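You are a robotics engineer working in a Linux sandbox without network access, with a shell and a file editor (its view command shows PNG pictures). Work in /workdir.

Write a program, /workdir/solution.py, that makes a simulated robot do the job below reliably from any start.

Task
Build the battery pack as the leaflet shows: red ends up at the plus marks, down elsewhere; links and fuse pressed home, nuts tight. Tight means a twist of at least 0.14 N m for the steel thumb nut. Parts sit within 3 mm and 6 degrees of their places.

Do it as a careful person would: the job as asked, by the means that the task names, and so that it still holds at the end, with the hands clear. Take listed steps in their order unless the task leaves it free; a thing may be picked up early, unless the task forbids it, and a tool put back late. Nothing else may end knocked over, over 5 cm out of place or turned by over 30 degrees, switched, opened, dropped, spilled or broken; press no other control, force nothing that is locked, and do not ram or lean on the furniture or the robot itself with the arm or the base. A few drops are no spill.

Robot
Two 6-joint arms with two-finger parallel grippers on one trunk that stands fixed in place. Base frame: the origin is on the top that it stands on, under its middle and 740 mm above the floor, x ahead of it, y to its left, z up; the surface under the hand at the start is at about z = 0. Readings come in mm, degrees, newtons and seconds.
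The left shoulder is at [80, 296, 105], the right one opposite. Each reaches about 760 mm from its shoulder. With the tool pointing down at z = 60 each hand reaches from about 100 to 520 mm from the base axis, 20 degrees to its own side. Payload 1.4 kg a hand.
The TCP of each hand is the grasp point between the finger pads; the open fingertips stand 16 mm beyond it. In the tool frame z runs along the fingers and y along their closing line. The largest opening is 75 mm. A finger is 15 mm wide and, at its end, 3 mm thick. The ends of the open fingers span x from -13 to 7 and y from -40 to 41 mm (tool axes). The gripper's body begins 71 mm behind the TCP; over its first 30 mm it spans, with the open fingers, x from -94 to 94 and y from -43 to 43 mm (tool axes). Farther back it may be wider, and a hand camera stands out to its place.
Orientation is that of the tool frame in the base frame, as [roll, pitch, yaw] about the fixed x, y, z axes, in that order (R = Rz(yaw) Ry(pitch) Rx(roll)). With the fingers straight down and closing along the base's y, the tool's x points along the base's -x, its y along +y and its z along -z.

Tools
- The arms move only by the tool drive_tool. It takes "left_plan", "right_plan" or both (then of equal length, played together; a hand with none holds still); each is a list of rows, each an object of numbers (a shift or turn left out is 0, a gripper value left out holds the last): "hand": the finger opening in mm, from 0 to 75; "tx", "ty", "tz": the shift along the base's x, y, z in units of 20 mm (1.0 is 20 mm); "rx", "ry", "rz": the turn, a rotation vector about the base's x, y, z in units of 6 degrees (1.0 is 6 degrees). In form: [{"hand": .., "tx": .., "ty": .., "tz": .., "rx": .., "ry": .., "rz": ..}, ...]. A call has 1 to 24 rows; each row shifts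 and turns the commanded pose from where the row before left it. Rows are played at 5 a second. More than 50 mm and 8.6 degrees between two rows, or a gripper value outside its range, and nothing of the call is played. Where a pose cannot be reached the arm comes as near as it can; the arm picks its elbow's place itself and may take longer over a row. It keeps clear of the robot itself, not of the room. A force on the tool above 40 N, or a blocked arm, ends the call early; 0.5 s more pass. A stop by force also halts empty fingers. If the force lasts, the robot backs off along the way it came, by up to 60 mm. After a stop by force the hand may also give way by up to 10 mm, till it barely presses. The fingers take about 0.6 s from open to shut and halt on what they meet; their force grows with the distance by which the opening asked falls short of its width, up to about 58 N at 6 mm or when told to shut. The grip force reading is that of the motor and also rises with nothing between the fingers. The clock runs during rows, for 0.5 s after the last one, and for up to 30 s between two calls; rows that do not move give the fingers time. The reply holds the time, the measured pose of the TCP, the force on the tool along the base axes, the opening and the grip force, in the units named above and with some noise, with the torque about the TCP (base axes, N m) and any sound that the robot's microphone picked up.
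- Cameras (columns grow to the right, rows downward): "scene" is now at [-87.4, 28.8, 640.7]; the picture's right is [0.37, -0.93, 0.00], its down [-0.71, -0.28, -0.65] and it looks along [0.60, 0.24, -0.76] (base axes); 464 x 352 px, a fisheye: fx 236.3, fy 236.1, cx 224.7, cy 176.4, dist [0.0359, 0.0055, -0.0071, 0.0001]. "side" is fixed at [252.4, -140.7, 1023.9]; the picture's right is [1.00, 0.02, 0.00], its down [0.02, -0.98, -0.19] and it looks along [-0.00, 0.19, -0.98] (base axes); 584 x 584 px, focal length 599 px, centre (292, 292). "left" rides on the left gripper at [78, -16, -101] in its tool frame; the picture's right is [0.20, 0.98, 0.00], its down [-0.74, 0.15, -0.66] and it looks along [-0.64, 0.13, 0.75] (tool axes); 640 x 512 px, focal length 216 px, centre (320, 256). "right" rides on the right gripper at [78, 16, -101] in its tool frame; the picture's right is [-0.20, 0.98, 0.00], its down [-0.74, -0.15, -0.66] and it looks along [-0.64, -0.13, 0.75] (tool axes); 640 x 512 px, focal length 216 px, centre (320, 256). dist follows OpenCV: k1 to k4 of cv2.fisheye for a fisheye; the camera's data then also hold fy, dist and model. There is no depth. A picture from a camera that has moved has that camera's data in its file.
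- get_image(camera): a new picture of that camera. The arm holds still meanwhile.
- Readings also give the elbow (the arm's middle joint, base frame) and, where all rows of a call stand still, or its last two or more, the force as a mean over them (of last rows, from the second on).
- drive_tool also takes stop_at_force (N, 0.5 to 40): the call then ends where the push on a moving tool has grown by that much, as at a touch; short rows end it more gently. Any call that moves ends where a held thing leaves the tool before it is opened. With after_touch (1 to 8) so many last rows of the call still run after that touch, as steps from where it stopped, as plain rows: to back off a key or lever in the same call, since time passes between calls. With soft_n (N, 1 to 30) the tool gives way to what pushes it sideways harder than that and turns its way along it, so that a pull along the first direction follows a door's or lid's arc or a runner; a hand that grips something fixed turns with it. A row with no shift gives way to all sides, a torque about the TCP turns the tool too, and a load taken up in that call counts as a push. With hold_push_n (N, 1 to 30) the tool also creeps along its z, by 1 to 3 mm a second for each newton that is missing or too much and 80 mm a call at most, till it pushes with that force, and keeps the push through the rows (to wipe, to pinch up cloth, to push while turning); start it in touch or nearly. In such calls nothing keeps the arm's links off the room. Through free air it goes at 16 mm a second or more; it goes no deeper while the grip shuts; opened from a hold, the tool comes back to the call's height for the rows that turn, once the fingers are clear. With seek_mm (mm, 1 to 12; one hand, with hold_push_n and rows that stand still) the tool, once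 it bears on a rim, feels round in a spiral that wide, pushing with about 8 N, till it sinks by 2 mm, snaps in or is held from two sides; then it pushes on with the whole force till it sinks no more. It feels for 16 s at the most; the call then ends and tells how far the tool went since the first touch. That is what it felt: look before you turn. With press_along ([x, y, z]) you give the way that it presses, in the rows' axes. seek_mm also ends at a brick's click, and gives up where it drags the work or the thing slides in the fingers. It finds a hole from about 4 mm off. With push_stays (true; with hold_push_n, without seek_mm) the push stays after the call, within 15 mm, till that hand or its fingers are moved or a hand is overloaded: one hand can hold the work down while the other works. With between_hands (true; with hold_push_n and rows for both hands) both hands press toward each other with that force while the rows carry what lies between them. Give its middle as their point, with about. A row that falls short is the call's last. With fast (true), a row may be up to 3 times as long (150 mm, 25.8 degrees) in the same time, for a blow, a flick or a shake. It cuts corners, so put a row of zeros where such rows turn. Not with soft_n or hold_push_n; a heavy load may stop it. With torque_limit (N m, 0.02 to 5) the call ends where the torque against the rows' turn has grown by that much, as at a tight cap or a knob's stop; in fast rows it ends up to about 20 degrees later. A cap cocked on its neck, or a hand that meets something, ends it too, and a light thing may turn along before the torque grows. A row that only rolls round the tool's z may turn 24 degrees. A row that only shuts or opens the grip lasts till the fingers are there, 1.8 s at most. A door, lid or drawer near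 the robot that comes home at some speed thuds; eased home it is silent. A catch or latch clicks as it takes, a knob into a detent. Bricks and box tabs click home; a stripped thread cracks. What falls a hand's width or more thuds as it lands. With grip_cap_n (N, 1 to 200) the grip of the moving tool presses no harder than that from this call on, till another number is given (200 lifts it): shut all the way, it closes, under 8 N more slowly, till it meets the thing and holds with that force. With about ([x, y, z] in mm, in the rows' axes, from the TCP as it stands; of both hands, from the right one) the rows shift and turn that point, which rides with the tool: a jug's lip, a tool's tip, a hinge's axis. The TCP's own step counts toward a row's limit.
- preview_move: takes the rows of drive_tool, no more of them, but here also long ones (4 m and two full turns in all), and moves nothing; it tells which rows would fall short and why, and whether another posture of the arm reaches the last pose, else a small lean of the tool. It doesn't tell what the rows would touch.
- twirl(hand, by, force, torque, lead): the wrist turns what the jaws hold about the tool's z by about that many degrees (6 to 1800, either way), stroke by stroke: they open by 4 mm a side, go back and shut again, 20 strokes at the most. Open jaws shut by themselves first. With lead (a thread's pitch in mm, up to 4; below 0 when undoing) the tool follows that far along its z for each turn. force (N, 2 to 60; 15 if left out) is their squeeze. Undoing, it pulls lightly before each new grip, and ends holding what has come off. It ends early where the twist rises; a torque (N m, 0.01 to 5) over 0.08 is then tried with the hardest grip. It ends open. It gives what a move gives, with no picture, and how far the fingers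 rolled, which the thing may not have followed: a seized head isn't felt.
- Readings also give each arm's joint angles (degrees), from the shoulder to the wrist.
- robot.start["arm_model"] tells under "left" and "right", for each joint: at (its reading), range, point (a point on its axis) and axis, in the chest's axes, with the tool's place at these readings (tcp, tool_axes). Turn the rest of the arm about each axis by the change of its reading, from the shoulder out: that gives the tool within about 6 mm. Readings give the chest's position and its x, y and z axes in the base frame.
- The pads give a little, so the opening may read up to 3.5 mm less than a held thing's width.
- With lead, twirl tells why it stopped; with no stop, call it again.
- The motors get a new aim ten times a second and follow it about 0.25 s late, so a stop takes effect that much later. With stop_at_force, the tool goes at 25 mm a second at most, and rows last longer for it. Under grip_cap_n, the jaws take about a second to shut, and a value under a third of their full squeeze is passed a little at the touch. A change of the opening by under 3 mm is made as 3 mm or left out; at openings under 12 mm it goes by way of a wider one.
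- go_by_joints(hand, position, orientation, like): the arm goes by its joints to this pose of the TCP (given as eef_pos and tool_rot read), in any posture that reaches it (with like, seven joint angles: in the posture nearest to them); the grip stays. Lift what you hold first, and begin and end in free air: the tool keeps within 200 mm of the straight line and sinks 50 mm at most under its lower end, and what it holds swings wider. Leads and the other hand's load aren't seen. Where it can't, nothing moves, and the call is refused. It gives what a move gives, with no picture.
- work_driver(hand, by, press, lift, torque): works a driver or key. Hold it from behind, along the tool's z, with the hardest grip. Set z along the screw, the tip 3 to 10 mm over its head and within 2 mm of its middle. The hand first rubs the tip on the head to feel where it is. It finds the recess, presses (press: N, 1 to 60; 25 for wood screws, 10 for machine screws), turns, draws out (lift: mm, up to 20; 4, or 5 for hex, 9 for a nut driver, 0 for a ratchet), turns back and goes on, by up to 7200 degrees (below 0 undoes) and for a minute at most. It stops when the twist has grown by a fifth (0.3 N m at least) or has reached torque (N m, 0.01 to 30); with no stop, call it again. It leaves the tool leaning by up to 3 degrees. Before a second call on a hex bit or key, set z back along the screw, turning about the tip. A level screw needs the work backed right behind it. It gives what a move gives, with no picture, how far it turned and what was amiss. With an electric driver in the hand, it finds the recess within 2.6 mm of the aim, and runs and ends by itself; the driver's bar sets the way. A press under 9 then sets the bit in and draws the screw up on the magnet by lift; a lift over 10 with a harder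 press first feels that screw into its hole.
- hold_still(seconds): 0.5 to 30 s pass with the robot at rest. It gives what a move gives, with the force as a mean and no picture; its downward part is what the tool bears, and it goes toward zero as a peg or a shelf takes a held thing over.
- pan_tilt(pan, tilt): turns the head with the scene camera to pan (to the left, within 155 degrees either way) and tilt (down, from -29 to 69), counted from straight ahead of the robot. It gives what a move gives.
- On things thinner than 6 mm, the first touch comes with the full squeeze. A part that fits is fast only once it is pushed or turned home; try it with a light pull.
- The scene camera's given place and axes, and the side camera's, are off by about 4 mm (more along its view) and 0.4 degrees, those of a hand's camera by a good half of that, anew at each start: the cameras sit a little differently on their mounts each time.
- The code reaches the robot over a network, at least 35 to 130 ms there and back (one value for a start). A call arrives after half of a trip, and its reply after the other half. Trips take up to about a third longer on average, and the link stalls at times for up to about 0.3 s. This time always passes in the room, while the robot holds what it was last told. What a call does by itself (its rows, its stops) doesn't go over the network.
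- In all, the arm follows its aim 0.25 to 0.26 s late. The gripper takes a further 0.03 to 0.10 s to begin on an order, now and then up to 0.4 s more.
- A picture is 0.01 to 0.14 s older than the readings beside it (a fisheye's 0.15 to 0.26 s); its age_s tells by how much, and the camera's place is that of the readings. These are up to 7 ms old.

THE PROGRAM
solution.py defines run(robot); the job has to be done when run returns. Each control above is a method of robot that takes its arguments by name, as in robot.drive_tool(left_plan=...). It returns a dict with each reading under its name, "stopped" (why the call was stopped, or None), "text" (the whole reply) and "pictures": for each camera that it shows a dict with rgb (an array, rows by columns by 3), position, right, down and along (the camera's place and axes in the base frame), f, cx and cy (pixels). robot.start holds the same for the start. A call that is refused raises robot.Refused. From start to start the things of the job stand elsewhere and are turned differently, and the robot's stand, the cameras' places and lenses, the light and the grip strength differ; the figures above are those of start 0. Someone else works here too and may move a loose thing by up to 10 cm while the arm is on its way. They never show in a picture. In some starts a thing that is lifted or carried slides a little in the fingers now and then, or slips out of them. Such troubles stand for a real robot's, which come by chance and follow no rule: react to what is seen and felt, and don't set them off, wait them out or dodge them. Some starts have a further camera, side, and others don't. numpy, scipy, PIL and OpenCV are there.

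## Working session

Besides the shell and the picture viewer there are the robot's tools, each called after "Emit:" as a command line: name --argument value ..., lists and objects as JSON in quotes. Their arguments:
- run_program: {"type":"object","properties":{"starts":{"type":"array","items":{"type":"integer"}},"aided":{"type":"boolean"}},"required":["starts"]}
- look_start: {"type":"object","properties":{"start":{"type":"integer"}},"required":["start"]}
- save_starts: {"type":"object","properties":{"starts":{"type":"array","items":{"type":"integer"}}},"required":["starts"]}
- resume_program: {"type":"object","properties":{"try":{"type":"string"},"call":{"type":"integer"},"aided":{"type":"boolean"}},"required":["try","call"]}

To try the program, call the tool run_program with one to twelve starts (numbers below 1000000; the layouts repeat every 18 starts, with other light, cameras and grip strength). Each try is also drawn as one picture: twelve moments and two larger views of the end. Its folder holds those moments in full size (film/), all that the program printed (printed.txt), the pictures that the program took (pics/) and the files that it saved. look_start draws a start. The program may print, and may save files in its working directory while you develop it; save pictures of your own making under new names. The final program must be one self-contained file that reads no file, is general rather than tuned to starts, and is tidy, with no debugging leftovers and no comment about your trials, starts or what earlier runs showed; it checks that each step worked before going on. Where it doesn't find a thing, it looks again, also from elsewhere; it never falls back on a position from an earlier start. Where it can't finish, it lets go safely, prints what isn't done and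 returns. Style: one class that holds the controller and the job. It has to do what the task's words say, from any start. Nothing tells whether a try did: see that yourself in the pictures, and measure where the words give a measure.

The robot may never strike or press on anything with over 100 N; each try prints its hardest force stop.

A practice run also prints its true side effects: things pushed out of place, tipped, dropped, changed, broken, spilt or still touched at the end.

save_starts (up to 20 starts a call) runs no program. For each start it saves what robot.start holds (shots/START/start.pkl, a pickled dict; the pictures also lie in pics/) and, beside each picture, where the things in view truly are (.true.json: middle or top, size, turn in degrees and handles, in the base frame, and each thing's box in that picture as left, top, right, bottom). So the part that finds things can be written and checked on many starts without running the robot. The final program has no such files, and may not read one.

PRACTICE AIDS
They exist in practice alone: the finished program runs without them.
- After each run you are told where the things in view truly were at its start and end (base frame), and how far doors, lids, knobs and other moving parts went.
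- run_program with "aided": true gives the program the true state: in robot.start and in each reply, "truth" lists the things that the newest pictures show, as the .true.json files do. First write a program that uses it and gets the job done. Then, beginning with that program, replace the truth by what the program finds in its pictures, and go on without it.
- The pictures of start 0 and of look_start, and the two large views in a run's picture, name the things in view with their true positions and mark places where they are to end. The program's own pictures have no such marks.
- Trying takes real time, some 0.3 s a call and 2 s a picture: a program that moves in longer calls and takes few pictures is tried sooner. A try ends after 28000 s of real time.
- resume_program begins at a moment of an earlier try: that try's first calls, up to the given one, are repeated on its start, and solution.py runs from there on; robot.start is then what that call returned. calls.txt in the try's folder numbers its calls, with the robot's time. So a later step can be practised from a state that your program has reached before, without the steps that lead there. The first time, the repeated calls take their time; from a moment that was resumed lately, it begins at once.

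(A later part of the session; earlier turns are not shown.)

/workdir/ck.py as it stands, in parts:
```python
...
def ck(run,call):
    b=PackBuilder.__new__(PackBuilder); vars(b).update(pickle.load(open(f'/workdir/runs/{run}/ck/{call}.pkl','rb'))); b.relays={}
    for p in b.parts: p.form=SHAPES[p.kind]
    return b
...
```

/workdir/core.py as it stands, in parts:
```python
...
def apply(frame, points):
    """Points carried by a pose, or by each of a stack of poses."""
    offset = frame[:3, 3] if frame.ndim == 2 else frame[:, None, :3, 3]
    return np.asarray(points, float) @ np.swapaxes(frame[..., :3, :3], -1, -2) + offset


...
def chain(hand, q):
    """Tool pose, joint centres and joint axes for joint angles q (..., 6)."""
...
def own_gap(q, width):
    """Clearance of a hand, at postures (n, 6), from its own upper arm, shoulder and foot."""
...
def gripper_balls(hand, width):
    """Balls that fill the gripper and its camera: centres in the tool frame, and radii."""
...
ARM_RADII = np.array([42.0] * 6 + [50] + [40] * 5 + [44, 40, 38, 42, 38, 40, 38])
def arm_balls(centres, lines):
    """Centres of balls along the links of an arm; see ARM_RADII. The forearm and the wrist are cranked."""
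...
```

```bash
cd /workdir && cat src/c_vision.py
```

```text
# ---------------------------------------------------------------- pictures

GAMMA = 2.2
VIVID = [CODE[name] for name in ("red", "cell", "orange", "green", "yellow", "fuse")]


def colour_table():
    """The paint that each colour stands for, in steps of 4; -1 where it stands for none."""
    colours = np.stack(np.meshgrid(*[np.arange(2, 256, 4, dtype=np.float32) / 255] * 3, indexing="ij"), -1)
    hue, purity, value = cv2.cvtColor(colours.reshape(-1, 1, 3), cv2.COLOR_RGB2HSV).reshape(-1, 3).T

    def tint(low, high, least_purity, least_value):
        return ((hue - low) % 360 < high - low) & (purity > least_purity) & (value > least_value)

    rules = {"black": (value < 0.19) & (purity * value < 0.03 + 0.2 * value) | (value < 0.15) & (hue > 175), "red": tint(-15, 14, 0.35, 0.24),
             "orange": tint(14, 37, 0.42, 0.26), "yellow": tint(37, 70, 0.5, 0.25), "green": tint(110, 175, 0.4, 0.12),
             "fuse": tint(209, 240, 0.69, 0.4) | tint(214, 240, 0.45, 0.58) | tint(215, 245, 0.72, 0.12), "cell": tint(185, 203.5, 0.56, 0.24),
             "mat": tint(180, 240, 0.27, 0), "white": (purity < 0.27) & (value > 0.71), "plate": purity < 0.27}
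    return np.select(list(rules.values()), [CODE[name] for name in rules], -1).astype(np.int8).reshape(64, 64, 64)


COLOUR_TABLE = colour_table()


def classify(colours):
    steps = np.clip(colours / 4, 0, 63).astype(int)
    return COLOUR_TABLE[steps[..., 0], steps[..., 1], steps[..., 2]]


def make_view(picture, frame):
    """A picture with its camera; the frame has x to the right, y down and z along the view."""
    return SimpleNamespace(image=np.asarray(picture["rgb"], np.uint8), frame=frame, gain=np.ones(3),
                           f=picture["f"], centre=np.array([picture["cx"], picture["cy"]]) - 0.5,
                           bend=picture.get("dist") if picture.get("model") == "fisheye" else None, own=[])


def camera_frame(picture):
    return pose(picture["position"], axes(picture["along"], picture["right"]))


def fisheye_radius(view, angle):
    return angle * (1 + sum(k * angle ** (2 * i + 2) for i, k in enumerate(view.bend)))


def pixels(view, points):
    """Pixel places of world points; far outside the picture for what lies behind."""
    local = (points - view.frame[:3, 3]) @ view.frame[:3, :3]
    if view.bend is None:
        scale = 1 / np.maximum(local[..., 2], 1e-3)
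    else:
        off = np.maximum(np.hypot(local[..., 0], local[..., 1]), 1e-6)
        scale = fisheye_radius(view, np.arctan2(off, local[..., 2])) / off
    return view.centre + view.f * local[..., :2] * scale[..., None]


def rays_of(view, places):
    flat = (np.asarray(places, float) - view.centre) / view.f
    if view.bend is not None:
        radius = np.maximum(np.linalg.norm(flat, axis=-1, keepdims=True), 1e-6)
        angle = radius
        for _ in range(5):
            angle = angle * radius / fisheye_radius(view, angle)
        flat = flat * np.tan(np.minimum(angle, 1.5)) / radius
    return unit(np.concatenate([flat, np.ones_like(flat[..., :1])], -1)) @ view.frame[:3, :3].T


def on_level(view, places, height):
    """World points at this height that the pixels show."""
    rays, eye = rays_of(view, places), view.frame[:3, 3]
    return eye + rays * ((height - eye[2]) / np.minimum(rays[..., 2], -1e-3))[..., None]


def in_picture(view, places, border=3):
    size = np.array(view.image.shape[1::-1])
    return ((places > border) & (places < size - 1 - border)).all(-1)


def sample(image, places):
    places = np.clip(places, -10, 2000).astype(np.float32)
    rows = places.reshape(-1, places.shape[-2], 2)
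    found = cv2.remap(image, rows[..., 0], rows[..., 1], cv2.INTER_LINEAR, borderMode=cv2.BORDER_REPLICATE)
    return found.reshape(places.shape[:-1] + image.shape[2:]).astype(np.float32)


def body_edges(form, frame, eye):
    """Edge points of a body, with its rods' outlines as seen from the eye; their directions and paints."""
    points, along, owner = [form.points], [form.along], [form.owner]
    local = apply(inverse(frame), eye)
    for k in np.flatnonzero(form.round & form.bulky):
        low, high = form.low[k], form.high[k]
        centre, radius = (low + high)[:2] / 2, (high[0] - low[0]) / 2
        away = local[:2] - centre
        if not form.solids[k].edges or np.hypot(*away) < 1.2 * radius or high[2] - low[2] < 3:
            continue
        z = np.linspace(low[2] + 1, high[2] - 1, int((high[2] - low[2]) / form.step) + 1)
        for side in (-1, 1):
            a = np.arctan2(away[1], away[0]) + side * np.arccos(radius / np.hypot(*away))
            points.append(np.c_[np.tile(centre + radius * np.array([np.cos(a), np.sin(a)]), (len(z), 1)), z])
            along.append(np.tile(UP, (len(z), 1)))
            owner.append(np.full(len(z), k))
    return apply(frame, np.vstack(points)), np.vstack(along) @ frame[:3, :3].T, form.paint[np.concatenate(owner)]


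def seen_edges(view, bodies, others):
    """The edges of the bodies that the view should show, with the paints on both sides."""
    eye = view.frame[:3, 3]
    found = [body_edges(form, frame, eye) for form, frame in bodies]
    points, along, own = (np.concatenate(column) for column in zip(*found))
    body = np.concatenate([np.full(len(f[0]), k) for k, f in enumerate(found)])
    at = pixels(view, points)
    run = pixels(view, points + 0.2 * along) - at
    length = np.linalg.norm(run, axis=1) * 5 * np.linalg.norm(points - eye, axis=1) / view.f
    keep = in_picture(view, at, 5) & (length > 0.15)
    points, at, run, body, own = (x[keep] for x in (points, at, run, body, own))
    normal = unit(run[:, ::-1] * (1, -1))
    everything = list(bodies) + list(others) + view.own
    steps = np.array([0.0, -1.0, 1.0, -2.5, 2.5])
    reach, paint, which = (x.reshape(5, -1) for x in trace(
        everything, eye, rays_of(view, at + steps[:, None, None] * normal).reshape(-1, 3)))
    depth = np.linalg.norm(points - eye, axis=1)
    hand = which >= len(bodies) + len(others)
    keep = (reach[0] > depth - 0.6) & (paint[1] != paint[2]) & ~(hand & (reach < depth + 3)).any(0)
    keep &= (reach[1:3] > depth - 12).all(0) & (which[1:3] == body).any(0)
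    keep &= np.linalg.norm(PALETTE[paint[2]] - PALETTE[paint[1]], axis=1) > 30
    clean = (paint[1] == paint[3]) & (paint[2] == paint[4])
    facing = np.where((which[1] == body) & ((paint[1] == own) | (paint[2] != own) | (which[2] != body)), 1, -1)
    return SimpleNamespace(points=points[keep], normal=normal[keep], before=paint[1][keep], after=paint[2][keep],
                           clean=clean[keep], facing=facing[keep])


def edge_strength(image, view, edges, at, gap):
    """How like the expected change of paint the picture is across these places: 0 to 1."""
    before, after = (sample(image, at + s * gap * edges.normal) / view.gain for s in (-1, 1))
    want = PALETTE[edges.after] - PALETTE[edges.before]
    change = after - before
    share = (change * want).sum(-1) / (want ** 2).sum(-1)
    agreement = share * np.linalg.norm(want, axis=-1) / (np.linalg.norm(change, axis=-1) + 4)
    return np.clip(2 * share, 0, 1) * np.clip(agreement, 0, 1) ** 2


def measure_edges(view, edges, at, span):
    """Offsets in pixels from these places to the edges in the picture, and their weights.

    A vivid paint is known by its hue, whatever lies beside it; steel mirrors its surroundings, so
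    any contrast counts there; elsewhere the colour has to change as the two paints say.
    """
    steps = np.arange(-span - 1.5, span + 1.6, 0.5)
    line = at[:, None] + steps[:, None] * edges.normal[:, None]
    beside = 0.7 * edges.normal[:, None, ::-1] * (1, -1)
    colours = (sample(view.image, line + beside) + sample(view.image, line - beside)) / (2 * view.gain)
    want = PALETTE[edges.after] - PALETTE[edges.before]
    size = np.linalg.norm(want, axis=1)[:, None]
    change = (colours[:, 4:] + colours[:, 3:-1] - colours[:, 1:-3] - colours[:, :-4]) / 2
    wide = colours[:, 6:] - colours[:, :-6]
    slope = np.einsum("nkc,nc->nk", change, want) / size ** 2
    likeness = np.clip(np.einsum("nkc,nc->nk", wide, want) / size / (np.linalg.norm(wide, axis=2) + 4), 0, 1) ** 2
    own = np.where(edges.facing > 0, edges.before, edges.after)
    vivid = np.isin(own, VIVID)
    shiny = (own == CODE["steel"]) & (edges.before + edges.after - own != CODE["black"])
    if vivid.any() or shiny.any():
        inside = (classify(colours) == own[:, None]).astype(float)
        drop = (inside[:, :-6] + inside[:, 1:-5] - inside[:, 6:] - inside[:, 5:-1]) * edges.facing[:, None]
        likeness[vivid], likeness[shiny] = np.clip(drop[vivid], 0.6 * likeness[vivid] ** 2, 1), 0.45
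        slope[vivid | shiny] = np.linalg.norm(change[vivid | shiny], axis=2) / 110
    inner = slope[:, 1:-1]
    peak = (inner >= slope[:, :-2]) & (inner > slope[:, 2:])
    nearness = np.exp(-0.5 * (steps[3:-3] / (0.8 * span)) ** 2)
    merit = peak * np.sqrt(np.clip(inner, 0, 0.8)) * likeness * nearness
    best, row = merit.argmax(1), np.arange(len(at))
    weight = (merit[row, best] > 0) * np.clip(4 * inner[row, best] - 0.3, 0, 1) * likeness[row, best]
    # The lens blurs light, not picture values: the edge itself is placed in linear light.
    window = colours[row[:, None], np.clip(best[:, None] + np.arange(-1, 8), 0, len(steps) - 1)]
    light = (np.maximum(window, 0) / 100) ** GAMMA
    rise = np.diff(np.einsum("nkc,nc->nk", light, light[:, -2] - light[:, 1]), axis=1)
    rise = np.maximum(rise - 0.3 * rise.max(1, keepdims=True), 0) + 1e-9
    offset = steps[3:-3][best] + rise @ np.arange(-1.75, 2, 0.5) / rise.sum(1)
    return offset, weight * np.clip(size[:, 0] / 90, 0.3, 1) * np.where(edges.clean, 1, 0.3)


def steady_gain(gain, earlier):
    """A picture's colour gain with the cast that its camera usually has."""
    cast = np.median([other / other[1] for other in earlier], axis=0)
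    return cast * np.mean(gain / cast)


def balance(view, edges):
    """Sets the picture's colour gain from the plate beside its edges."""
    at = pixels(view, edges.points)
    found = [sample(view.image, at[side == CODE["plate"]] + 4 * s * edges.normal[side == CODE["plate"]])
             for s, side in ((-1, edges.before), (1, edges.after)) if (side == CODE["plate"]).sum() > 15]
    if found:
        view.gain = np.maximum(np.percentile(np.vstack(found), 60, axis=0) / PAINT["plate"], 0.2)


def edge_slopes(view, edges, points, frame):
    """How far each edge moves across itself, in pixels, per mm and degree that the frame moves."""
    at = pixels(view, points)
    push = np.stack([((pixels(view, points + 0.1 * frame[:3, k]) - at) * edges.normal).sum(1) * 10
                     for k in range(3)], 1)
    return at, np.hstack([push, np.radians(np.cross(apply(inverse(frame), points), push))])


def align(views, bodies, others, frame, cover, spans, start=None, worth=np.inf):
    """Moves a frame that carries the bodies until their edges lie on those in the views.

    The covariance gives the doubt in the frame's six freedoms, in its own axes. Blur may also swell
    or shrink the bodies a little, and a view's edges count for worth independent ones at the most.
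    The result holds the new frame, its covariance and the share of the expected edges that was found.
    """
    prior = np.eye(7) / 0.5 ** 2
    prior[:6, :6] = inverse(cover)
    now, known, score, count = frame if start is None else start, prior, 0.0, 0
    for span in spans:
        carry = now @ inverse(frame)
        placed = [(form, carry @ place) for form, place in bodies]
        rows = []
        for view in views:
            edges = seen_edges(view, placed, others)
            if len(edges.points):
                at, slopes = edge_slopes(view, edges, edges.points, now)
                offset, weight = measure_edges(view, edges, at, span)
                rows.append((np.c_[slopes, edges.facing], offset, weight, weight / (1 + weight.sum() / worth),
                             np.where(edges.clean, 1, 0.3)))
        if not rows:
            break
        slopes, offset, weight, say, due = (np.concatenate(column) for column in zip(*rows))
        drift, step = np.r_[twist(inverse(frame) @ now), 0], np.zeros(7)
        for scale in np.geomspace(0.7 * span, max(0.45, 0.15 * span), 6):
            left = offset - slopes @ step
            trust = say / (1 + (left / scale) ** 2) ** 2 / (1.5 * scale) ** 2
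            known = prior + (slopes.T * trust) @ slopes
            step = np.linalg.solve(known, slopes.T @ (trust * offset) - prior @ drift)
        now = now @ untwist(step[:6])
        good = np.clip(4 * weight, 0, 1) * np.exp(-0.5 * ((offset - slopes @ step) / 0.8) ** 2)
        score, count = (good * due).sum() / due.sum(), due.sum()
    return SimpleNamespace(frame=now, cover=inverse(known)[:6, :6], score=score, count=count)


def best_shift(view, bodies, others, frame, steps, blur):
    """The frame moved by the one of these twists that best lays the bodies' edges on the picture."""
    edges = seen_edges(view, bodies, others)
    if len(edges.points) < 5:
        return frame
    few = np.linspace(0, len(edges.points) - 1, min(350, len(edges.points))).astype(int)
    edges = SimpleNamespace(**{name: value[few] for name, value in vars(edges).items()})
    local = apply(inverse(frame), edges.points)
    turns = Rotation.from_rotvec(steps[:, 3:], degrees=True).as_matrix()
    at = pixels(view, apply(frame, np.einsum("hij,nj->hni", turns, local) + steps[:, None, :3]))
    strength = edge_strength(cv2.GaussianBlur(view.image, (0, 0), 0.5 * blur), view, edges, at, blur)
    return frame @ untwist(steps[strength.mean(1).argmax()])


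def grid(*ranges):
    """All twists with each freedom in (-limit, limit); a range is (limit, count) or 0."""
    return np.array(list(itertools.product(*[np.linspace(-r[0], r[0], r[1]) if r else [0.0] for r in ranges])))


def fixture_in(view, landmarks):
    """Searches a wide view, given in the base frame, for the fixture standing on the table."""
    frame, table = shift(320), [(TABLE, shift(320))]
    for steps, blur in ((grid((120, 21), (270, 46), 0, 0, 0, (8, 5)), 2.5), (grid((10, 7), (10, 7), 0, 0, 0, (3, 7)), 1.5)):
        frame = best_shift(view, [(form, frame) for form, _ in landmarks], table, frame, steps, blur)
    bodies = [(form, frame) for form, _ in landmarks]
    balance(view, seen_edges(view, bodies, table))
    found = align([view], bodies, table, frame, doubt(8, 8, 6, 0.5, 0.5, 3), (3, 2, 2))
    found.frame = pose(found.frame[:3, 3] * (1, 1, 0), axes(UP, found.frame[:3, 0]))
    return found


def register(view, tool, mount, riders, landmarks, others, cover):
    """The pose of a hand's tool at which the landmarks lie where its camera's view shows them."""
    riders = [(form, inverse(tool) @ frame) for form, frame in riders]

    def put(frame):
        view.frame, view.own = frame @ mount, [(form, frame @ place) for form, place in riders]
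        return frame

    def undo(frame, apparent):
        return put(frame @ inverse(apparent) @ frame)

    spread = np.sqrt(np.diag(cover))
    blur = spread[:3].max() + 4 * spread[3:].max()
    gain = view.gain
    for search in (True,) if blur > 6 else (False, True):
        now = put(tool)
        if search:
            now = undo(now, best_shift(view, landmarks, others, now, grid(0, 0, 0, (10, 17), (10, 17), (7.5, 7)), 4))
            now = undo(now, best_shift(view, landmarks, others, now, grid((8, 5), (8, 5), (10, 3), *[(2, 3)] * 3), 3))
        balance(view, seen_edges(view, landmarks, others))
        found = align([view], landmarks, others, now, doubt(10, 4) if search else 3 * cover,
                      (8, 6, 4, 3, 2, 2) if search else (5, 3, 2) if blur > 2.5 else (3, 2))
        found.frame = undo(now, found.frame)
        miss = twist(inverse(tool) @ found.frame)
        found.sure = found.score > 0.5 and found.count > 50 and miss @ np.linalg.solve(cover, miss) < 120
        if found.sure:
            return found
        view.gain = gain
        if found.count < 120:
            break
    return SimpleNamespace(frame=put(tool), cover=cover, sure=False, score=found.score, count=found.count)


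FINGER_LEVELS = [-25, -18, -12, -5, 2, 8, 13, 16]
FINGER_OUTER = ([6.2, 6.4, 6.1, 6.0, 6.0, 6.0, 6.3, 4.5], [12.6, 9.4, 7.5, 6.3, 5.1, 4.0, 2.9, 2.8])
FINGER_INNER = ([-38, -31, -27.8, -22.2, -15.8, -10.3, -6.4, -0.7], [0, 0, 0.8, 0.3, 0, 0, 0.1, 0.3])


def finger_edges(view, width):
    """The outline of both fingers in a view whose frame is the camera's pose in the tool frame."""
    points, along, outward = [], [], []
    for side in (-1, 1):
        for (x, y), out, last in [(FINGER_OUTER, 1, -24)] + [(FINGER_INNER, -1, -8)] * (width > 40):
            z = np.arange(14.5, last, -1.2)
            line = np.c_[np.interp(z, FINGER_LEVELS, x), side * (width / 2 + np.interp(z, FINGER_LEVELS, y)), z]
            points, along = points + [line], along + [np.gradient(line, axis=0)]
            outward.append(np.tile((0, side * out, 0), (len(z), 1)))
        points.append(np.tile((FINGER_OUTER[0][-1], side * (width / 2 + 0.7), TIP), (4, 1)))
        along, outward = along + [np.tile((0, 1, 0), (4, 1))], outward + [np.tile(UP, (4, 1))]
    points, along, outward = np.vstack(points), np.vstack(along), np.vstack(outward)
    at = pixels(view, points)
    normal = unit((pixels(view, points + 0.2 * along) - at)[:, ::-1] * (1, -1))
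    normal *= np.sign(((pixels(view, points + 0.3 * outward) - at) * normal).sum(1))[:, None]
    every = np.ones(len(at), int)
    return SimpleNamespace(points=points, normal=normal, before=CODE["hand"] * every, after=CODE["plate"] * every,
                           clean=every > 0, facing=every)


def fit_mount(views, mount):
    """The camera's pose in the tool frame at which the fingers lie where its views show them."""
    for span in (9, 7, 5, 4, 3, 2, 2):
        known, pull = np.eye(3), np.zeros(3)
        for view in views:
            view = SimpleNamespace(**{**vars(view), "frame": mount})
            edges = finger_edges(view, view.width)
            at, slopes = edge_slopes(view, edges, edges.points, np.eye(4))
            offset, weight = measure_edges(view, edges, at, span)
            weighted = slopes[:, :3].T * weight / (1 + (offset / (0.4 * span)) ** 2) ** 2
            known, pull = known + weighted @ slopes[:, :3], pull + weighted @ offset
        mount = moved(mount, -np.linalg.solve(known, pull))
    return mount
```

```bash
cd /workdir && cat src/a_geom.py; cat build.py ck.py; cat tails/all.py tails/mix.py
```

```text
"""Builds the battery pack of the leaflet with two arms and their hand cameras.

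Lengths are in mm and angles in degrees; a pose is a 4 x 4 matrix. The "world" frame has
its origin on the table under the middle of the pack's base, with y along the pack.
"""
import contextlib
import functools
import heapq
import itertools
from types import SimpleNamespace

import cv2
import numpy as np
from scipy.spatial.transform import Rotation

HANDS = ("left", "right")
OTHER = {"left": "right", "right": "left"}
UP = np.array([0.0, 0.0, 1.0])


# ---------------------------------------------------------------- poses

def turn(vector):
    """Rotation matrix of a rotation vector in degrees."""
    return cv2.Rodrigues(np.radians(np.asarray(vector, float)))[0]


def angles(rotation):
    """Rotation vector, in degrees, of a rotation matrix."""
    return Rotation.from_matrix(rotation).as_rotvec(degrees=True)


def pose(at=(0, 0, 0), rotation=np.eye(3)):
    result = np.eye(4)
    result[:3, :3], result[:3, 3] = rotation, at
    return result


def spin(x=0.0, y=0.0, z=0.0):
    return pose(rotation=turn([x, y, z]))


def shift(x=0.0, y=0.0, z=0.0):
    return pose((x, y, z))


inverse = np.linalg.inv


def apply(frame, points):
    """Points carried by a pose, or by each of a stack of poses."""
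    offset = frame[:3, 3] if frame.ndim == 2 else frame[:, None, :3, 3]
    return np.asarray(points, float) @ np.swapaxes(frame[..., :3, :3], -1, -2) + offset


def unit(vectors):
    vectors = np.asarray(vectors, float)
    return vectors / np.maximum(np.linalg.norm(vectors, axis=-1, keepdims=True), 1e-9)


def axes(z, x):
    """Rotation with this z axis and an x axis as near to x as can be."""
    z = unit(z)
    x = unit(np.asarray(x, float) - z * np.dot(x, z))
    return np.column_stack([x, np.cross(z, x), z])


def twist(frame):
    """Shift and rotation vector of a pose, as six numbers."""
    return np.concatenate([frame[..., :3, 3], angles(frame[..., :3, :3])], -1)


def untwist(six):
    """The pose of a twist, or of each of a stack of twists."""
    return pose(six[:3], turn(six[3:])) if np.ndim(six) == 1 else np.array([untwist(row) for row in six])


def apart(first, second):
    """Distance and angle between two poses."""
    step = twist(inverse(first) @ second)
    return np.linalg.norm(step[:3]), np.linalg.norm(step[3:])


def between(first, second, share):
    rotation = turn(share * angles(second[:3, :3] @ first[:3, :3].T)) @ first[:3, :3]
    return pose(first[:3, 3] + share * (second[:3, 3] - first[:3, 3]), rotation)


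def moved(frame, step):
    """The pose shifted by a step given in the outer frame."""
    return pose(step) @ frame


def carry_cover(cover, frame):
    """The covariance of a twist, restated for a frame that rides at this pose."""
    back, lever = frame[:3, :3].T, np.radians(np.cross(np.eye(3), frame[:3, 3])).T
    slopes = np.block([[back, back @ lever], [0 * back, back]])
    return slopes @ cover @ slopes.T


def doubt(*spreads):
    """Covariance from standard deviations: one for the shifts and one for the turns, or all six."""
    return np.diag(np.square(np.repeat(spreads, 6 // len(spreads)), dtype=float))


def least_by(keys, values, count):
    """For each key below count, the least of its values."""
    least = np.full(count, np.inf)
    np.minimum.at(least, keys, values)
    return least


def cheapest(start, onward, patience):
    """Best-first search that tests a step only when its turn has come.

    onward(state) yields (cost, least cost still to come, key, test); the test returns the next
    state or None. A state with the key None is a goal. The result is (cost, states) or None.
    """
    heap, reached, order = [(0.0, 0, 0.0, "start", lambda: start, [])], set(), itertools.count(1)
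    while heap and patience > 0:
        _, _, spent, key, test, trail = heapq.heappop(heap)
        if key in reached:
            continue
        patience -= 1
        state = test()
        if state is None:
            continue
        if key is None:
            return spent, trail[1:] + [state]
        reached.add(key)
        for cost, rest, step_key, step_test in onward(state):
            heapq.heappush(heap, (spent + cost + rest, next(order), spent + cost, step_key, step_test, trail + [state]))
    return None


# ---------------------------------------------------------------- arm kinematics

UPPER_ARM, FOREARM, FOREARM_BEND, WRIST = 264.0, 252.2, 13.76, 73.9
WRIST_TO_TCP = np.array([43.6, 0.0, 167.0])
ARM_FOOT = {"left": np.array([60.0, 300.0, 105.0]), "right": np.array([60.0, -300.0, 105.0])}
MIRROR = {"left": -1, "right": 1}
JOINT_LOW = np.array([-110.0, -85, 28, -87, 14, -116])
JOINT_HIGH = np.array([110.0, 112, 168, 87, 166, 116])
JOINT_MIDDLE = np.array([20.0, 30, 80, 50, 90, 0])
PARKED = np.array([-22.0, -32, 116, 66, 90, 0])


def about(axis, degrees):
    """Rotation matrices about one coordinate axis, for an array of angles."""
    c, s = np.cos(np.radians(degrees)), np.sin(np.radians(degrees))
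    result = np.zeros(np.shape(degrees) + (3, 3))
    i, j = (axis + 1) % 3, (axis + 2) % 3
    result[..., axis, axis] = 1
    result[..., i, i], result[..., j, j], result[..., j, i], result[..., i, j] = c, c, s, -s
    return result


def chain(hand, q):
    """Tool pose, joint centres and joint axes for joint angles q (..., 6)."""
    q, side = np.asarray(q, float), MIRROR[hand]
    swing = about(2, side * q[..., 0])
    shoulder = ARM_FOOT[hand] + 20 * swing[..., 0]
    elbow = shoulder + UPPER_ARM * (swing @ about(1, q[..., 1]))[..., 2]
    fore = swing @ about(1, q[..., 1] + q[..., 2] - FOREARM_BEND)
    knuckle = elbow + FOREARM * fore[..., 2]
    pitched = swing @ about(1, q[..., 1] + q[..., 2] + q[..., 3])
    wrist = knuckle + WRIST * pitched[..., 2]
    rotation = pitched @ about(0, side * (q[..., 4] - 90)) @ about(2, side * q[..., 5])
    tool = np.zeros(q.shape[:-1] + (4, 4))
    tool[..., :3, :3], tool[..., :3, 3], tool[..., 3, 3] = rotation, wrist + rotation @ WRIST_TO_TCP, 1
    centres = np.stack([0 * wrist + ARM_FOOT[hand], shoulder, elbow, knuckle, wrist, wrist], -2)
    lines = np.stack([side * swing[..., 2], swing[..., 1], swing[..., 1], swing[..., 1],
                      side * pitched[..., 0], side * rotation[..., 2]], -2)
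    return tool, centres, lines


def joints_for(hand, tool):
    """Joint angles (..., 6) for tool poses, elbow up; the elbow is past its limit where the arm is too short."""
    side, rotation = MIRROR[hand], tool[..., :3, :3]
    wrist = tool[..., :3, 3] - rotation @ WRIST_TO_TCP - ARM_FOOT[hand]
    swing = np.degrees(np.arctan2(wrist[..., 1], wrist[..., 0]))
    local = about(2, -swing) @ rotation
    lean = -np.degrees(np.arcsin(np.clip(local[..., 1, 2], -1, 1)))
    pitch = np.degrees(np.arctan2(local[..., 0, 2], local[..., 2, 2])) % 360
    rest = about(0, -lean) @ about(1, -pitch) @ local
    roll = np.degrees(np.arctan2(rest[..., 1, 0], rest[..., 0, 0]))
    out = np.hypot(wrist[..., 0], wrist[..., 1]) - 20 - WRIST * np.sin(np.radians(pitch))
    rise = wrist[..., 2] - WRIST * np.cos(np.radians(pitch))
    cosine = (out ** 2 + rise ** 2 - UPPER_ARM ** 2 - FOREARM ** 2) / (2 * UPPER_ARM * FOREARM)
    bend = np.arccos(np.clip(cosine, -1, 1))
    lift = np.degrees(np.arctan2(out, rise)
                      - np.arctan2(FOREARM * np.sin(bend), UPPER_ARM + FOREARM * np.cos(bend)))
    elbow = np.degrees(bend) + FOREARM_BEND
    return np.stack([side * swing, lift, elbow, pitch - lift - elbow, 90 + side * lean, side * roll], -1)


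def own_gap(q, width):
    """Clearance of a hand, at postures (n, 6), from its own upper arm, shoulder and foot."""
    tool, centres, _ = chain("right", q)
    side = np.vstack([np.linspace((6, width / 2 + 1.5, 17, 0), (-8, width / 2 + 8.5, -65, 20), 4), (-77, 45, -62, 21)])
    balls = np.vstack([(84, 18, -108, 16), side, side * (1, -1, 1, 1)])
    points, (foot, shoulder, elbow), gaps = apply(tool, balls[:, :3]), (centres[:, k, None] for k in range(3)), []
    for start, end, radius in ((shoulder, elbow, 40), (shoulder, shoulder + 3 * UP, 49),
                               (foot + (11, -76, -64), foot + (11, 76, -64), 34.5)):
        line = end - start
        share = np.clip(((points - start) * line).sum(2) / (line ** 2).sum(2), 0, 1)
        gaps.append(np.linalg.norm(points - start - share[..., None] * line, axis=2) - balls[:, 3] - radius)
    return np.min(gaps, axis=(0, 2))


def joint_room(q, width=15.0):
    """Degrees that are left to the nearest joint limit, or about as many till the hand meets its own arm."""
    room = np.array(np.minimum(q - JOINT_LOW, JOINT_HIGH - q).min(-1))
    folded = (room > -9) & (q[..., 2] > 100)
    room[folded] = np.minimum(room[folded], own_gap(q[folded], width) / 1.5)
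    return room


# How the true arm departs from its readings. Each joint has an offset, a scale error and a sag
# under the hand's weight; the foot is shifted and tilted; the tool sits a little askew.
FLAW_SPREAD = np.array([3.0] * 6 + [0.7] * 6 + [0.3, 0.3, 0.3, 0.5, 0.5, 0.3]
                       + [7, 7, 5, 1.3, 1.3, 0.3] + [1.5, 1.5, 1.5, 0.3, 0.3, 0.3])


def flaw_terms(hand, q):
    """What the offset, the scale error and the sag of each joint are multiplied by."""
    tool, centres, lines = chain(hand, q)
    weight = (tool @ [-35.0, 0, -100, 1])[..., None, :3]
    return np.stack([1 + 0 * q, (q - JOINT_MIDDLE) / 57, np.cross(lines, weight - centres)[..., 2] / 100], -2)


def joint_flaws(hand, q, flaws):
    return (flaw_terms(hand, q) * flaws[:18].reshape(3, 6)).sum(-2)


def foot_flaw(hand, flaws):
    return pose(ARM_FOOT[hand]) @ untwist(flaws[18:24]) @ pose(-ARM_FOOT[hand])


def flawed_chain(hand, q, flaws):
    """Like chain, but where the arm truly is when it reads q."""
    tool, centres, lines = chain(hand, q + joint_flaws(hand, q, flaws))
    foot = foot_flaw(hand, flaws)
    return foot @ tool @ untwist(flaws[24:]), apply(foot, centres), lines @ foot[:3, :3].T


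def flaw_slopes(hand, q, flaws):
    """True tool poses for postures (n, 6), and their twists per unit of each flaw."""
    tool, centres, lines = flawed_chain(hand, q, flaws)
    at, rotation, every = tool[:, None, :3, 3], tool[:, :3, :3], np.tile(np.eye(3), (len(q), 1, 1))

    def swung(ways, pivots):
        return np.concatenate([np.radians(np.cross(ways, at - pivots)) @ rotation, ways @ rotation], -1)

    joints = (flaw_terms(hand, q)[..., None] * swung(lines, centres)[:, None]).reshape(len(q), 18, 6)
    slopes = [joints, np.concatenate([rotation, 0 * rotation], -1), swung(every, ARM_FOOT[hand]),
              np.tile(np.eye(6), (len(q), 1, 1))]
    return tool, np.concatenate(slopes, 1).transpose(0, 2, 1)


def fit_flaws(hand, sightings, flaws):
    """The flaws that best explain sightings (posture, true tool pose, weight), and their covariance."""
    q, seen, weights = (np.array(column) for column in zip(*sightings))
    for _ in range(3):
        tool, slopes = flaw_slopes(hand, q, flaws)
        miss = twist(inverse(tool) @ seen)
        trust = weights / (1 + np.einsum("ni,nij,nj->n", miss, weights, miss) / 60)[:, None, None] ** 0.5
        weighted = (trust @ slopes).reshape(-1, len(flaws)).T
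        known = np.diag(FLAW_SPREAD ** -2) + weighted @ slopes.reshape(-1, len(flaws))
        flaws = flaws + np.linalg.solve(known, weighted @ miss.ravel() - flaws / FLAW_SPREAD ** 2)
    return flaws, inverse(known)
import glob,sys
core=''.join(open(f).read() for f in sorted(glob.glob('/workdir/src/[a-z]*_*.py'),key=lambda f:(f.split('/')[-1][0],f.split('/')[-1][1]!='_',f)))
open('/workdir/core.py','w').write(core)
if len(sys.argv)>1: open('/workdir/solution.py','w').write(core+(open(f'/workdir/tails/{sys.argv[1]}.py').read() if sys.argv[1]!='final' else ''))
"""ck(run,call) -> PackBuilder from a checkpoint (offline, no robot)"""
from core import *
import core,pickle,time,sys
def ck(run,call):
    b=PackBuilder.__new__(PackBuilder); vars(b).update(pickle.load(open(f'/workdir/runs/{run}/ck/{call}.pkl','rb'))); b.relays={}
    for p in b.parts: p.form=SHAPES[p.kind]
    return b
def todo(b):
    for s in b.stages:
        g=[g for g in s.goals if g.part is None]
        if g:
            parts=[p for p in b.parts if p.kind==s.kind and p.place is None]
            return [p for p in parts if p.hand] or parts,g
def desc(m): return None if m is None else (m.hand,m.act.__name__,m.tool[:3,3].round(1),round(float(m.cost),2))
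np.set_printoptions(precision=2,suppress=True,linewidth=170)

import sys; sys.path.insert(0,'/workdir')
from devjob import *
@logged
def run(robot): job(globals(),robot)

import sys; sys.path.insert(0,'/workdir')
from devjob import *
def tweak(b):
    n=int(os.getcwd().split('start')[-1]); want=json.load(open('/workdir/mix.json')); want=want.get(str(n),want['*'])
    for s,k in zip(b.stages,want): s.goals=s.goals[:k]
@logged
def run(robot): job(globals(),robot,tweak)
```

```bash
cd /workdir && cat devjob.py devlog.py; cat seg.sh sm.py ed.py
```

```text
"""dev instrumentation: logging, checkpoints (ck/N.pkl), view metadata (looks.pkl)"""
from devlog import *
import copy,json
def instrument(G,b,tap):
    np_=np; B=G['PackBuilder']; twist,inverse,apart=G['twist'],G['inverse'],G['apart']
    os.makedirs('ck',exist_ok=True); looks=open('looks.pkl','ab')
    f1=lambda a: '['+' '.join('%.1f'%x for x in np.ravel(a))+']'
    tilt=lambda T: int(round(np.degrees(np.arccos(np.clip(-T[2,2],-1,1)))*np.sign(-T[2,0]+1e-3)))
    def wrap(name,fn):
        orig=getattr(B,name); setattr(B,name,lambda self,*a,**k: fn(orig,self,*a,**k))
    st=dict(depth=0)
    def advance(o,self,*a):
        state={k:v for k,v in vars(self).items() if k not in('robot','relays','reply')}
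        pickle.dump(state,open('ck/%d.pkl'%tap.n,'wb')); print('== call',tap.n,'t=%.0f'%tap.t,a[0],len(a[1]),'cpu %.0f'%time.process_time())
        return o(self,*a)
    def plan(o,self,parts,goals,*a,**k):
        t=time.process_time(); m=o(self,parts,goals,*a,**k)
        print(' plan %.1fs'%(time.process_time()-t),None if m is None else (m.hand,m.act.__name__,'tilt',tilt(m.tool),f1(m.tool[:3,3]),'cost %.1f'%m.cost,hasattr(m,'grip') and 'w%.0f'%m.grip.width+' awkward'*bool(np.any(getattr(m.grip,'off',0))))); return m
    def look(o,self,hand):
        before=self.tool(hand); v=o(self,hand); v.pic=tap.npic
        m=copy.copy(v); m.image=None; m.n=tap.n; ids={id(f):k for k,f in G['SHAPES'].items()}
        m.own=[]; part=self.arms[hand].part; m.held=part and (part.kind,part.in_hand); m.parts=[(p.kind,p.frame) for p in self.parts if p.hand is None]; m.other=(self.tool(G['OTHER'][hand]),self.arms[G['OTHER'][hand]].width)
        pickle.dump(m,looks); looks.flush()
        if self.surveyed: print('  look',tap.npic,hand[0],'sure' if v.sure else 'UNSURE','%.2f/%d'%st['reg'],f1(twist(inverse(before)@v.tool)),'tcp',f1(v.tool[:3,3]))
        return v
    reg=G['register']
    def register(*a):
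        f=reg(*a); st['reg']=(f.score,f.count); return f
    G['register']=register
    al=G['align']
    def align(*a):
        f=al(*a); st['al']=f; return f
    G['align']=align
    ov=G['overlap']
    def overlap(*a):
        f=ov(*a); st['ov']=f; return f
    G['overlap']=overlap
    rf=G['refit']
    def refit(*a):
        f=rf(*a); st['al']=f; st['ov']=2*f.merit-f.score; return f
    G['refit']=refit
    NAMES=dict(cell='lithium',holder='holder',link='link',spacer='spacer',board='board',nut='nut',fuse='fuse')
    from util import origin
    org=np.array(origin(int(os.getcwd().split('start')[-1])%18))
    def err(part,frame):
        T=[t for t in (tap.last.get('truth') or []) if NAMES[part.kind] in t['name'] and 'centre' in t]
        if not T: return ''
        d=G['apply'](frame,G['middle_of'](part.form))-(np.array([t['centre'] for t in T])-org); k=np.linalg.norm(d,axis=1).argmin()
        return 'ERR '+f1(d[k]) if np.linalg.norm(d[k])<25 else ''
    tag=lambda f: 'e%.2f/%d o%.2f%s%s'%(f.score,f.count,st['ov'],' FAR'*bool(f.far),' BAD'*(not f.good))
    def seated(o,self,part,frame,view):
        r=o(self,part,frame,view); f=st['al']; print('   standing',r,part.kind,tag(f),f1(f.frame[:3,3]-frame[:3,3]),'%.1fdeg'%apart(frame,f.frame)[1],err(part,frame)); return r
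    def sight(o,self,part,view,*a,**k):
        old=part.frame; r=o(self,part,view,*a,**k); f=st['al']
        print('   sight',part.kind,'OK' if r is not None else 'NO',tag(f),'moved',f1(f.frame[:3,3]-old[:3,3]),'%.1fdeg'%apart(old,f.frame)[1],err(part,part.frame)); return r
    def follow_load(o,self,hand,views,*a,**k):
        part=self.arms[hand].part; old=part.in_hand; r=o(self,hand,views,*a,**k); f=st['al']; P=G['pose'](G['PAD_MIDDLE']); W=self.tool(hand)@part.in_hand
        print('   load'+'2'*(len(views)>1),tag(f),'slip',f1(twist(inverse(P)@part.in_hand@inverse(old)@P)),'w%.1f'%self.arms[hand].width,'at',f1(W[:3,3]),'z',f1(W[:2,2]*57.3),'yaw %.1f'%np.degrees(np.arctan2(W[1,0],W[0,0])),err(part,W)); return r
    def tighten(o,self,hand,frame):
        r=o(self,hand,frame); print('   tight',r)
        if str(int(os.getcwd().split('start')[-1])) in json.load(open('/workdir/mix.json')).get('ramp',[]):
            for k in range(14):
                self.note(tap.drive_tool(**{hand+'_plan':[{'rz':-.4},{},{}]})); print('   ramp',k,self.reply[hand+'_torque'],self.reply[hand+'_ft_force'],self.reply[hand+'_tool_rot'][2])
        return r
    def roll(o,self,hand,frame,tool,rolls,*a,**k):
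        R=self.tool(hand); r=o(self,hand,frame,tool,rolls,*a,**k)
        if k: print('   roll',len(rolls) and (rolls[0],rolls[-1]),k,'by %.0f'%G['angles'](self.tool(hand)[:3,:3]@R[:3,:3].T)[2],self.reply[hand+'_torque'],r)
        return r
    def settle(o,self,hand,tool,*a,**k):
        n=tap.n; e0=self.tool(hand)[:3,3]-tool[:3,3]; r=o(self,hand,tool,*a,**k)
        if tap.n>n: print('   settle',tap.n-n,f1(e0),'->',f1(self.tool(hand)[:3,3]-tool[:3,3]),'%.1fdeg'%apart(self.tool(hand),tool)[1])
        return r
    def drive(o,self,hand,rows,**k):
        t=tap.t; p=self.tool(hand)[:3,3]; r=o(self,hand,rows,**k)
        if k and 'torque_limit' not in k or (len(rows)<3 and 'hand' in rows[0]): print('   drive',tap.n,{a:b for a,b in k.items() if a!='press_along'},rows[0].get('hand'),'%.1fs'%(tap.t-t),'went',f1(self.tool(hand)[:3,3]-p),'F',f1(self.reply[hand+'_ft_force']),'w%.1f'%self.arms[hand].width,'g%.0f'%self.reply[hand+'_finger_force'])
        return r
    def detect(o,self,views,kinds):
        n=len(self.parts); t=time.process_time(); o(self,views,kinds)
        print(' detect %d views %.0fs'%(len(views),time.process_time()-t),' '.join('%s%s%.2f%s'%(p.kind[:2],f1(p.frame[:3,3].round()).replace('.0',''),p.score,'' if p.flat else 't') for p in self.parts[n:]))
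    for n,f in list(locals().items()):
        if n in('advance','plan','look','sight','follow_load','settle','drive','detect','seated','tighten','roll'): wrap(n,f)
def job(G,robot,tweak=None):
    b=G['PackBuilder'].__new__(G['PackBuilder'])
    if robot.start['time']>1:
        path=open('/workdir/resume.txt').read().strip(); vars(b).update(pickle.load(open(path,'rb'))); b.robot=robot; b.relays={}; b.note(robot.start)
        robot.n=int(os.path.basename(path)[:-4]); robot.t=robot.start['time']
        for p in b.parts: p.form=G['SHAPES'][p.kind]
        instrument(G,b,robot)
    else:
        b.__init__(robot); instrument(G,b,robot); b.prepare()
    if tweak: tweak(b)
    b.assemble()
import pickle,time,sys,os,contextlib,traceback
import numpy as np
class Tap:
    """wraps robot: counts calls, logs replies"""
    def __init__(s,robot): s._r=robot; s.start=robot.start; s.Refused=robot.Refused; s.n=0; s.t=0; s.npic=0; s.real=0
    def __getattr__(s,name):
        f=getattr(s._r,name)
        def call(**k):
            t=time.time(); r=f(**k); s.n+=1; s.real+=time.time()-t; s.t=r.get('time',s.t); s.npic+=name=='get_image'; s.last=r
            for line in r.get('text','').split('\n'):
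                if (name!='get_image' or 'heard' in line) and line.strip() and not line.strip().startswith(('time','left_','right_','chest','head','left joints allow','right joints allow','stops so far')): print('   [%d %s]'%(s.n,name),line[:330])
            return r
        return call
def pack(v):
    import copy
    v=copy.copy(v); v.image=v.image.astype(np.uint8); return v
def logged(fn):
    def run(robot):
        with open('out.txt','w',buffering=1) as f, contextlib.redirect_stdout(f):
            np.set_printoptions(suppress=True,precision=2,linewidth=200); tap=Tap(robot)
            try: fn(tap)
            except Exception: traceback.print_exc(file=f); print('CRASH',traceback.format_exc()[-300:],file=sys.__stdout__)
        print('calls',tap.n,'pics',tap.npic,'sim %.0f cpu %.0f wait %.0f'%(tap.t,time.process_time(),tap.real))
    return run
#!/bin/bash
# seg.sh RUN call [n moves] [egrep -v pattern]
awk -v c="$2" -v n="${3:-1}" '/^== call/{if(on)k++; if($3==c)on=1} on&&k<n' /workdir/runs/$1/out.txt | grep -Ev "${4:-^  look.* sure|^   settle}" | sed 's/-0\.0\b/0/g; s/\b0\.0\b/0/g; s/np.float64//g; s/; the commanded pose is now the measured one//; s/^ *//' | cut -c1-${W:-150}
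"""one-line-per-move summary: python sm.py run [from to]"""
import sys,re
run=sys.argv[1]; a,b=(int(x) for x in sys.argv[2:4]) if len(sys.argv)>2 else (0,10**9)
out=[];cur=None;last=None
for l in open(f'/workdir/runs/{run}/out.txt'):
    if l.startswith('== call'):
        p=l.split(); cur=int(p[2]); 
        if a<=cur<b: out.append(('\n' if (p[4],p[5])!=last else ' | ')+(p[4]+p[5]+': ')*((p[4],p[5])!=last)+p[2]); last=(p[4],p[5])
        continue
    if cur is None or not a<=cur<b: continue
    if l.startswith(' plan'):
        m=re.search(r"\('(.).*?', '(\w+)', 'tilt', (-?\d+)",l); out.append(' NONE' if not m else ' %s%s%s'%(m[1].upper(),{'pick':'p','hand_over':'x','put_down':'v','fit_in':'>'}.get(m[2],m[2]),m[3]))
    elif 'heard' in l: out.append(' *'+l.split('heard:')[1].strip()[:12])
    elif 'seek_mm' in l: out.append(' s')
    elif 'UNSURE' in l: out.append('?')
    elif l.startswith(' detect'): out.append(' {'+l.split(' ',4)[-1].strip()[:60]+'}')
    elif l[0] not in ' \n' and not re.match(r'(left|right|time|chest|head|fingers|strokes|stops)',l): out.append(' !'+l.strip().replace('the ','')[:48])
print(''.join(out))
import glob
def _p(path):
    if '/' in path: return path
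    if path.startswith(('dev','lk')): return '/workdir/'+path
    return glob.glob('/workdir/src/'+path.replace('.py','')+'*.py')[0]
def sub(path, old, new, count=1):
    path=_p(path); s=open(path).read(); assert old in s, (path, old[:70]); open(path,'w').write(s.replace(old,new,count))
def cut(path, a, b, new):
    """replace from the start of a up to the start of b"""
    path=_p(path); s=open(path).read(); i=s.index(a); j=len(s) if b is None else s.index(b,i+1); open(path,'w').write(s[:i]+new+s[j:])
```

```bash
cd /workdir && nproc && for r in runs/025_*; do echo $r $(grep -c "heard: snap" $r/out.txt) $(grep -c "robot's body" $r/out.txt) $(grep -c "load2" $r/out.txt) $(grep "load2" $r/out.txt | grep -c BAD); done; grep -h "robot's body" runs/025_*/out.txt | cut -c1-330 | head -5
```

```text
2
runs/025_start54 4 0 7 0
runs/025_start56 5 16 6 0
runs/025_start57 4 0 7 0
runs/025_start58 5 2 5 0
runs/025_start59 5 0 7 0
runs/025_start60 5 0 8 1
runs/025_start61 5 0 2 0
runs/025_start62 5 0 10 0
runs/025_start63 5 0 3 0
runs/025_start64 5 0 5 0
runs/025_start65 5 0 7 0
runs/025_start66 4 11 7 0
   [682 drive_tool] left hand out of reach, approached as far as the arm can: row 11 (row 11: the arm would meet the robot's body; short by 6.0 mm and 3.0 degrees)
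   [684 drive_tool] left hand out of reach, approached as far as the arm can: row 1 (row 1: the arm would meet the robot's body; short by 9.0 mm and 4.0 degrees)
   [685 drive_tool] left hand out of reach, approached as far as the arm can: row 1 (row 1: the arm would meet the robot's body; short by 7.0 mm and 1.0 degrees)
   [687 drive_tool] left hand out of reach, approached as far as the arm can: row 1 (row 1: the arm would meet the robot's body; short by 6.0 mm and 5.0 degrees)
   [690 drive_tool] left hand out of reach, approached as far as the arm can: row 10 (row 10: the arm would meet the robot's body; short by 6.0 mm and 3.0 degrees)
```

```bash
cd /workdir && cat lk2.py; python sm.py 025_start66 600 2000 | cut -c1-700; python sm.py 025_start56 640 760 | cut -c1-900
```

```text
"""python lk2.py run:pic:x,y,z ... crop about a world point, raw (no overlay unless O=1) -> v/tmp.png"""
from lk import *
ims=[]
for a in sys.argv[1:]:
    r,k,*p=a.split(':'); v=get(r,int(k)); C=int(os.environ.get('C',30)); Z=int(os.environ.get('Z',6))
    pt=np.array([float(x) for x in p[0].split(',')]) if p else apply(v.tool,(0,0,14))
    x,y=(int(np.clip(c-C,0,m-2*C)) for c,m in zip(pixels(v,pt),(640,512)))
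    im=draw(v,None,Z) if os.environ.get('O') else up(show(v,.8),Z)
    im=np.ascontiguousarray(im[y*Z:(y+2*C)*Z,x*Z:(x+2*C)*Z]); cv2.putText(im,r[-2:]+':'+k,(3,14),0,.5,(255,255,0),1); ims.append(im)
save('tmp',mosaic(ims,min(len(ims),int(os.environ.get('COLS',4)))))

link3: 601 L>20 *snap
link2: 616 Rp-10 | 632 Rx-49 !Trying anew: right hand did not get through: out | 634 Rx-52 !Trying anew: right hand did not get through: out | 636 Rx-55 !Trying anew: right hand did not get through: out | 638 Rx-47 !Trying anew: right hand did not get through: out | 640 Rx-45 !Trying anew: right hand did not get through: out | 642 Rx-40 | 658 L>20 *snap
link1: 691 Rp0 | 708 Rv0 | 718 Lp0 | 734 Lx-34 | 752 R>10 *snap
spacer2: 766 Lp20 | 783 L>20 s
spacer1: 810 Rp21 | 825 R>20
board1: 860 Lp25 | 879 L>20
nut2: 904 Rp10 !Trying anew: right hand missed nut. {1s nu[54 -132 11]0.79t} | 922 Rp9 | 937 R>10
nut1: 1045 Lp-10 | 1063 Lv-10 | 1072 Lp10 | 1086 L>10
fuse1: 1197 Rp22 !Trying anew: fuse is not where it was.? {1s fu[53 -282 3]0.71} | 1217 Rp0 | 1228 Rv0 | 1240 Lp10 | 1258 Lx-31 | 1277 R>20 s?? !The battery pack is built.

link2: 654 L>20 *snap
link1: 680 Lp38 !Trying anew: way to link is blocked. | 686 Lp-16 !Trying anew: left hand did not get through: out  | 690 Lp25 !Trying anew: way to link is blocked. | 696 Lp-29 !Trying anew: left hand did not get through: out  | 699 Lp41 !Trying anew: left hand did not get through: out  | 702 Lp42 !Trying anew: left hand did not get through: None | 704 Lp-8 !Trying anew: left hand did not get through: out  | 706 Lp-27 !Trying anew: left hand did not get through: out  | 708 Rp11 | 721 Rv5 | 731 Lp10 | 747 Lx-53
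```

```bash
cd /workdir && cat > /tmp/a.py <<'E'
import sys; sys.path.insert(0,'/workdir')
from ck import *
import glob,re
for run,calls,hand in (('025_start56',(690,699,702,704,706,708),'left'),('025_start66',(634,636,638,640,642),'right')):
    for c in calls:
        b=ck(run,c); arm=b.arms[hand]
        tool,centres,lines=chain(hand,arm.q[None]); local,radii=gripper_balls(hand,round(arm.width))
        pts=np.concatenate([apply(tool,local),arm_balls(centres,lines)[:,2:]],1)[0]; rr=np.r_[radii,ARM_RADII[2:]]
        d=np.hypot(pts[:,0],pts[:,1])-rr; k=d.argmin(); kx=(pts[:,0]-rr)[:len(local)].argmin()
        print(run[-2:],c,arm.q.round(),'w',round(arm.width),'tcp',arm.read[:3,3].round(),'own %.0f'%own_gap(arm.q[None],arm.width)[0],'axis %.0f'%d[k],'minx',pts[kx].round(),rr[kx].round(),local[kx].round())
E
python /tmp/a.py; grep -h "robot's body" runs/025_start66/out.txt runs/025_start58/out.txt | cut -c1-30,80-200 | head -14; grep -l "robot's body" runs/*/out.txt
```

```text
56 690 [77. 33. 78. 60. 72. 99.] w 57 tcp [  69. -165.   76.] own 252 axis 84 minx [  24. -172.  210.] 20.0 [  86.   -5. -112.]
56 699 [ 74.  29.  93.  45.  61. 100.] w 57 tcp [  68. -155.   68.] own 249 axis 101 minx [  47. -148.  208.] 20.0 [  86.   -5. -112.]
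56 702 [ 78.  28.  87.  42.  50. -61.] w 57 tcp [  77. -166.   72.] own 271 axis 80 minx [  29. -136.  173.] 6.0 [-90. -44. -57.]
56 704 [ 78.  28.  87.  42.  50. -61.] w 57 tcp [  77. -166.   72.] own 271 axis 80 minx [  29. -136.  173.] 6.0 [-90. -44. -57.]
56 706 [79. 37. 74. 58. 73. 56.] w 57 tcp [  67. -157.   64.] own 227 axis 78 minx [   8. -115.  189.] 20.0 [  86.  -27. -112.]
56 708 [79. 37. 73. 59. 73. 58.] w 57 tcp [  67. -157.   65.] own 230 axis 79 minx [   7. -120.  190.] 20.0 [  86.  -27. -112.]
66 634 [ 60. -10. 132.  65.  86. -11.] w 47 tcp [ 128. -177.   51.] own 4 axis 138 minx [  88. -239.  174.] 20.0 [  86.   27. -112.]
66 636 [ 60. -10. 132.  65.  86. -11.] w 47 tcp [ 128. -177.   51.] own 4 axis 138 minx [  88. -239.  174.] 20.0 [  86.   27. -112.]
66 638 [ 60. -10. 132.  65.  86. -11.] w 47 tcp [ 128. -177.   51.] own 4 axis 138 minx [  88. -239.  174.] 20.0 [  86.   27. -112.]
66 640 [ 60. -10. 132.  65.  86. -11.] w 47 tcp [ 128. -177.   51.] own 4 axis 138 minx [  88. -239.  174.] 20.0 [  86.   27. -112.]
66 642 [ 60. -10. 132.  65.  86. -11.] w 47 tcp [ 128. -177.   51.] own 4 axis 138 minx [  88. -239.  174.] 20.0 [  86.   27. -112.]
   [522 drive_tool] left hand ow 2 (row 2: the arm would meet the robot's body; short by 8.0 mm and 0.0 degrees)
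   [633 drive_tool] right handrow 11 (row 11: the arm would meet the robot's body; short by 2.0 mm and 4.0 degrees)
   [634 drive_tool] right handrow 1 (row 1: the arm would meet the robot's body; short by 1.0 mm and 3.0 degrees)
   [635 drive_tool] right handrow 1 (row 1: the arm would meet the robot's body; short by 1.0 mm and 6.0 degrees)
   [636 drive_tool] right handrow 1 (row 1: the arm would meet the robot's body; short by 0.0 mm and 3.0 degrees)
   [637 drive_tool] right handrow 1 (row 1: the arm would meet the robot's body; short by 2.0 mm and 6.0 degrees)
   [638 drive_tool] right handrow 1 (row 1: the arm would meet the robot's body; short by 1.0 mm and 3.0 degrees)
   [639 drive_tool] right handrow 1 (row 1: the arm would meet the robot's body; short by 1.0 mm and 3.0 degrees)
   [640 drive_tool] right handrow 1 (row 1: the arm would meet the robot's body; short by 1.0 mm and 3.0 degrees)
   [641 drive_tool] right handrow 1 (row 1: the arm would meet the robot's body; short by 1.0 mm and 3.0 degrees)
   [642 drive_tool] right handrow 1 (row 1: the arm would meet the robot's body; short by 1.0 mm and 3.0 degrees)
   [312 drive_tool] left hand ow 11 (row 11: the arm would meet the robot's body; short by 5.0 mm and 4.0 degrees)
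   [313 drive_tool] left hand ow 1 (row 1: the arm would meet the robot's body; short by 3.0 mm and 3.0 degrees)
runs/010_start14/out.txt
runs/018_start0/out.txt
runs/020_start0/out.txt
runs/020_start14/out.txt
runs/023_start38/out.txt
runs/025_start56/out.txt
runs/025_start58/out.txt
runs/025_start66/out.txt
```

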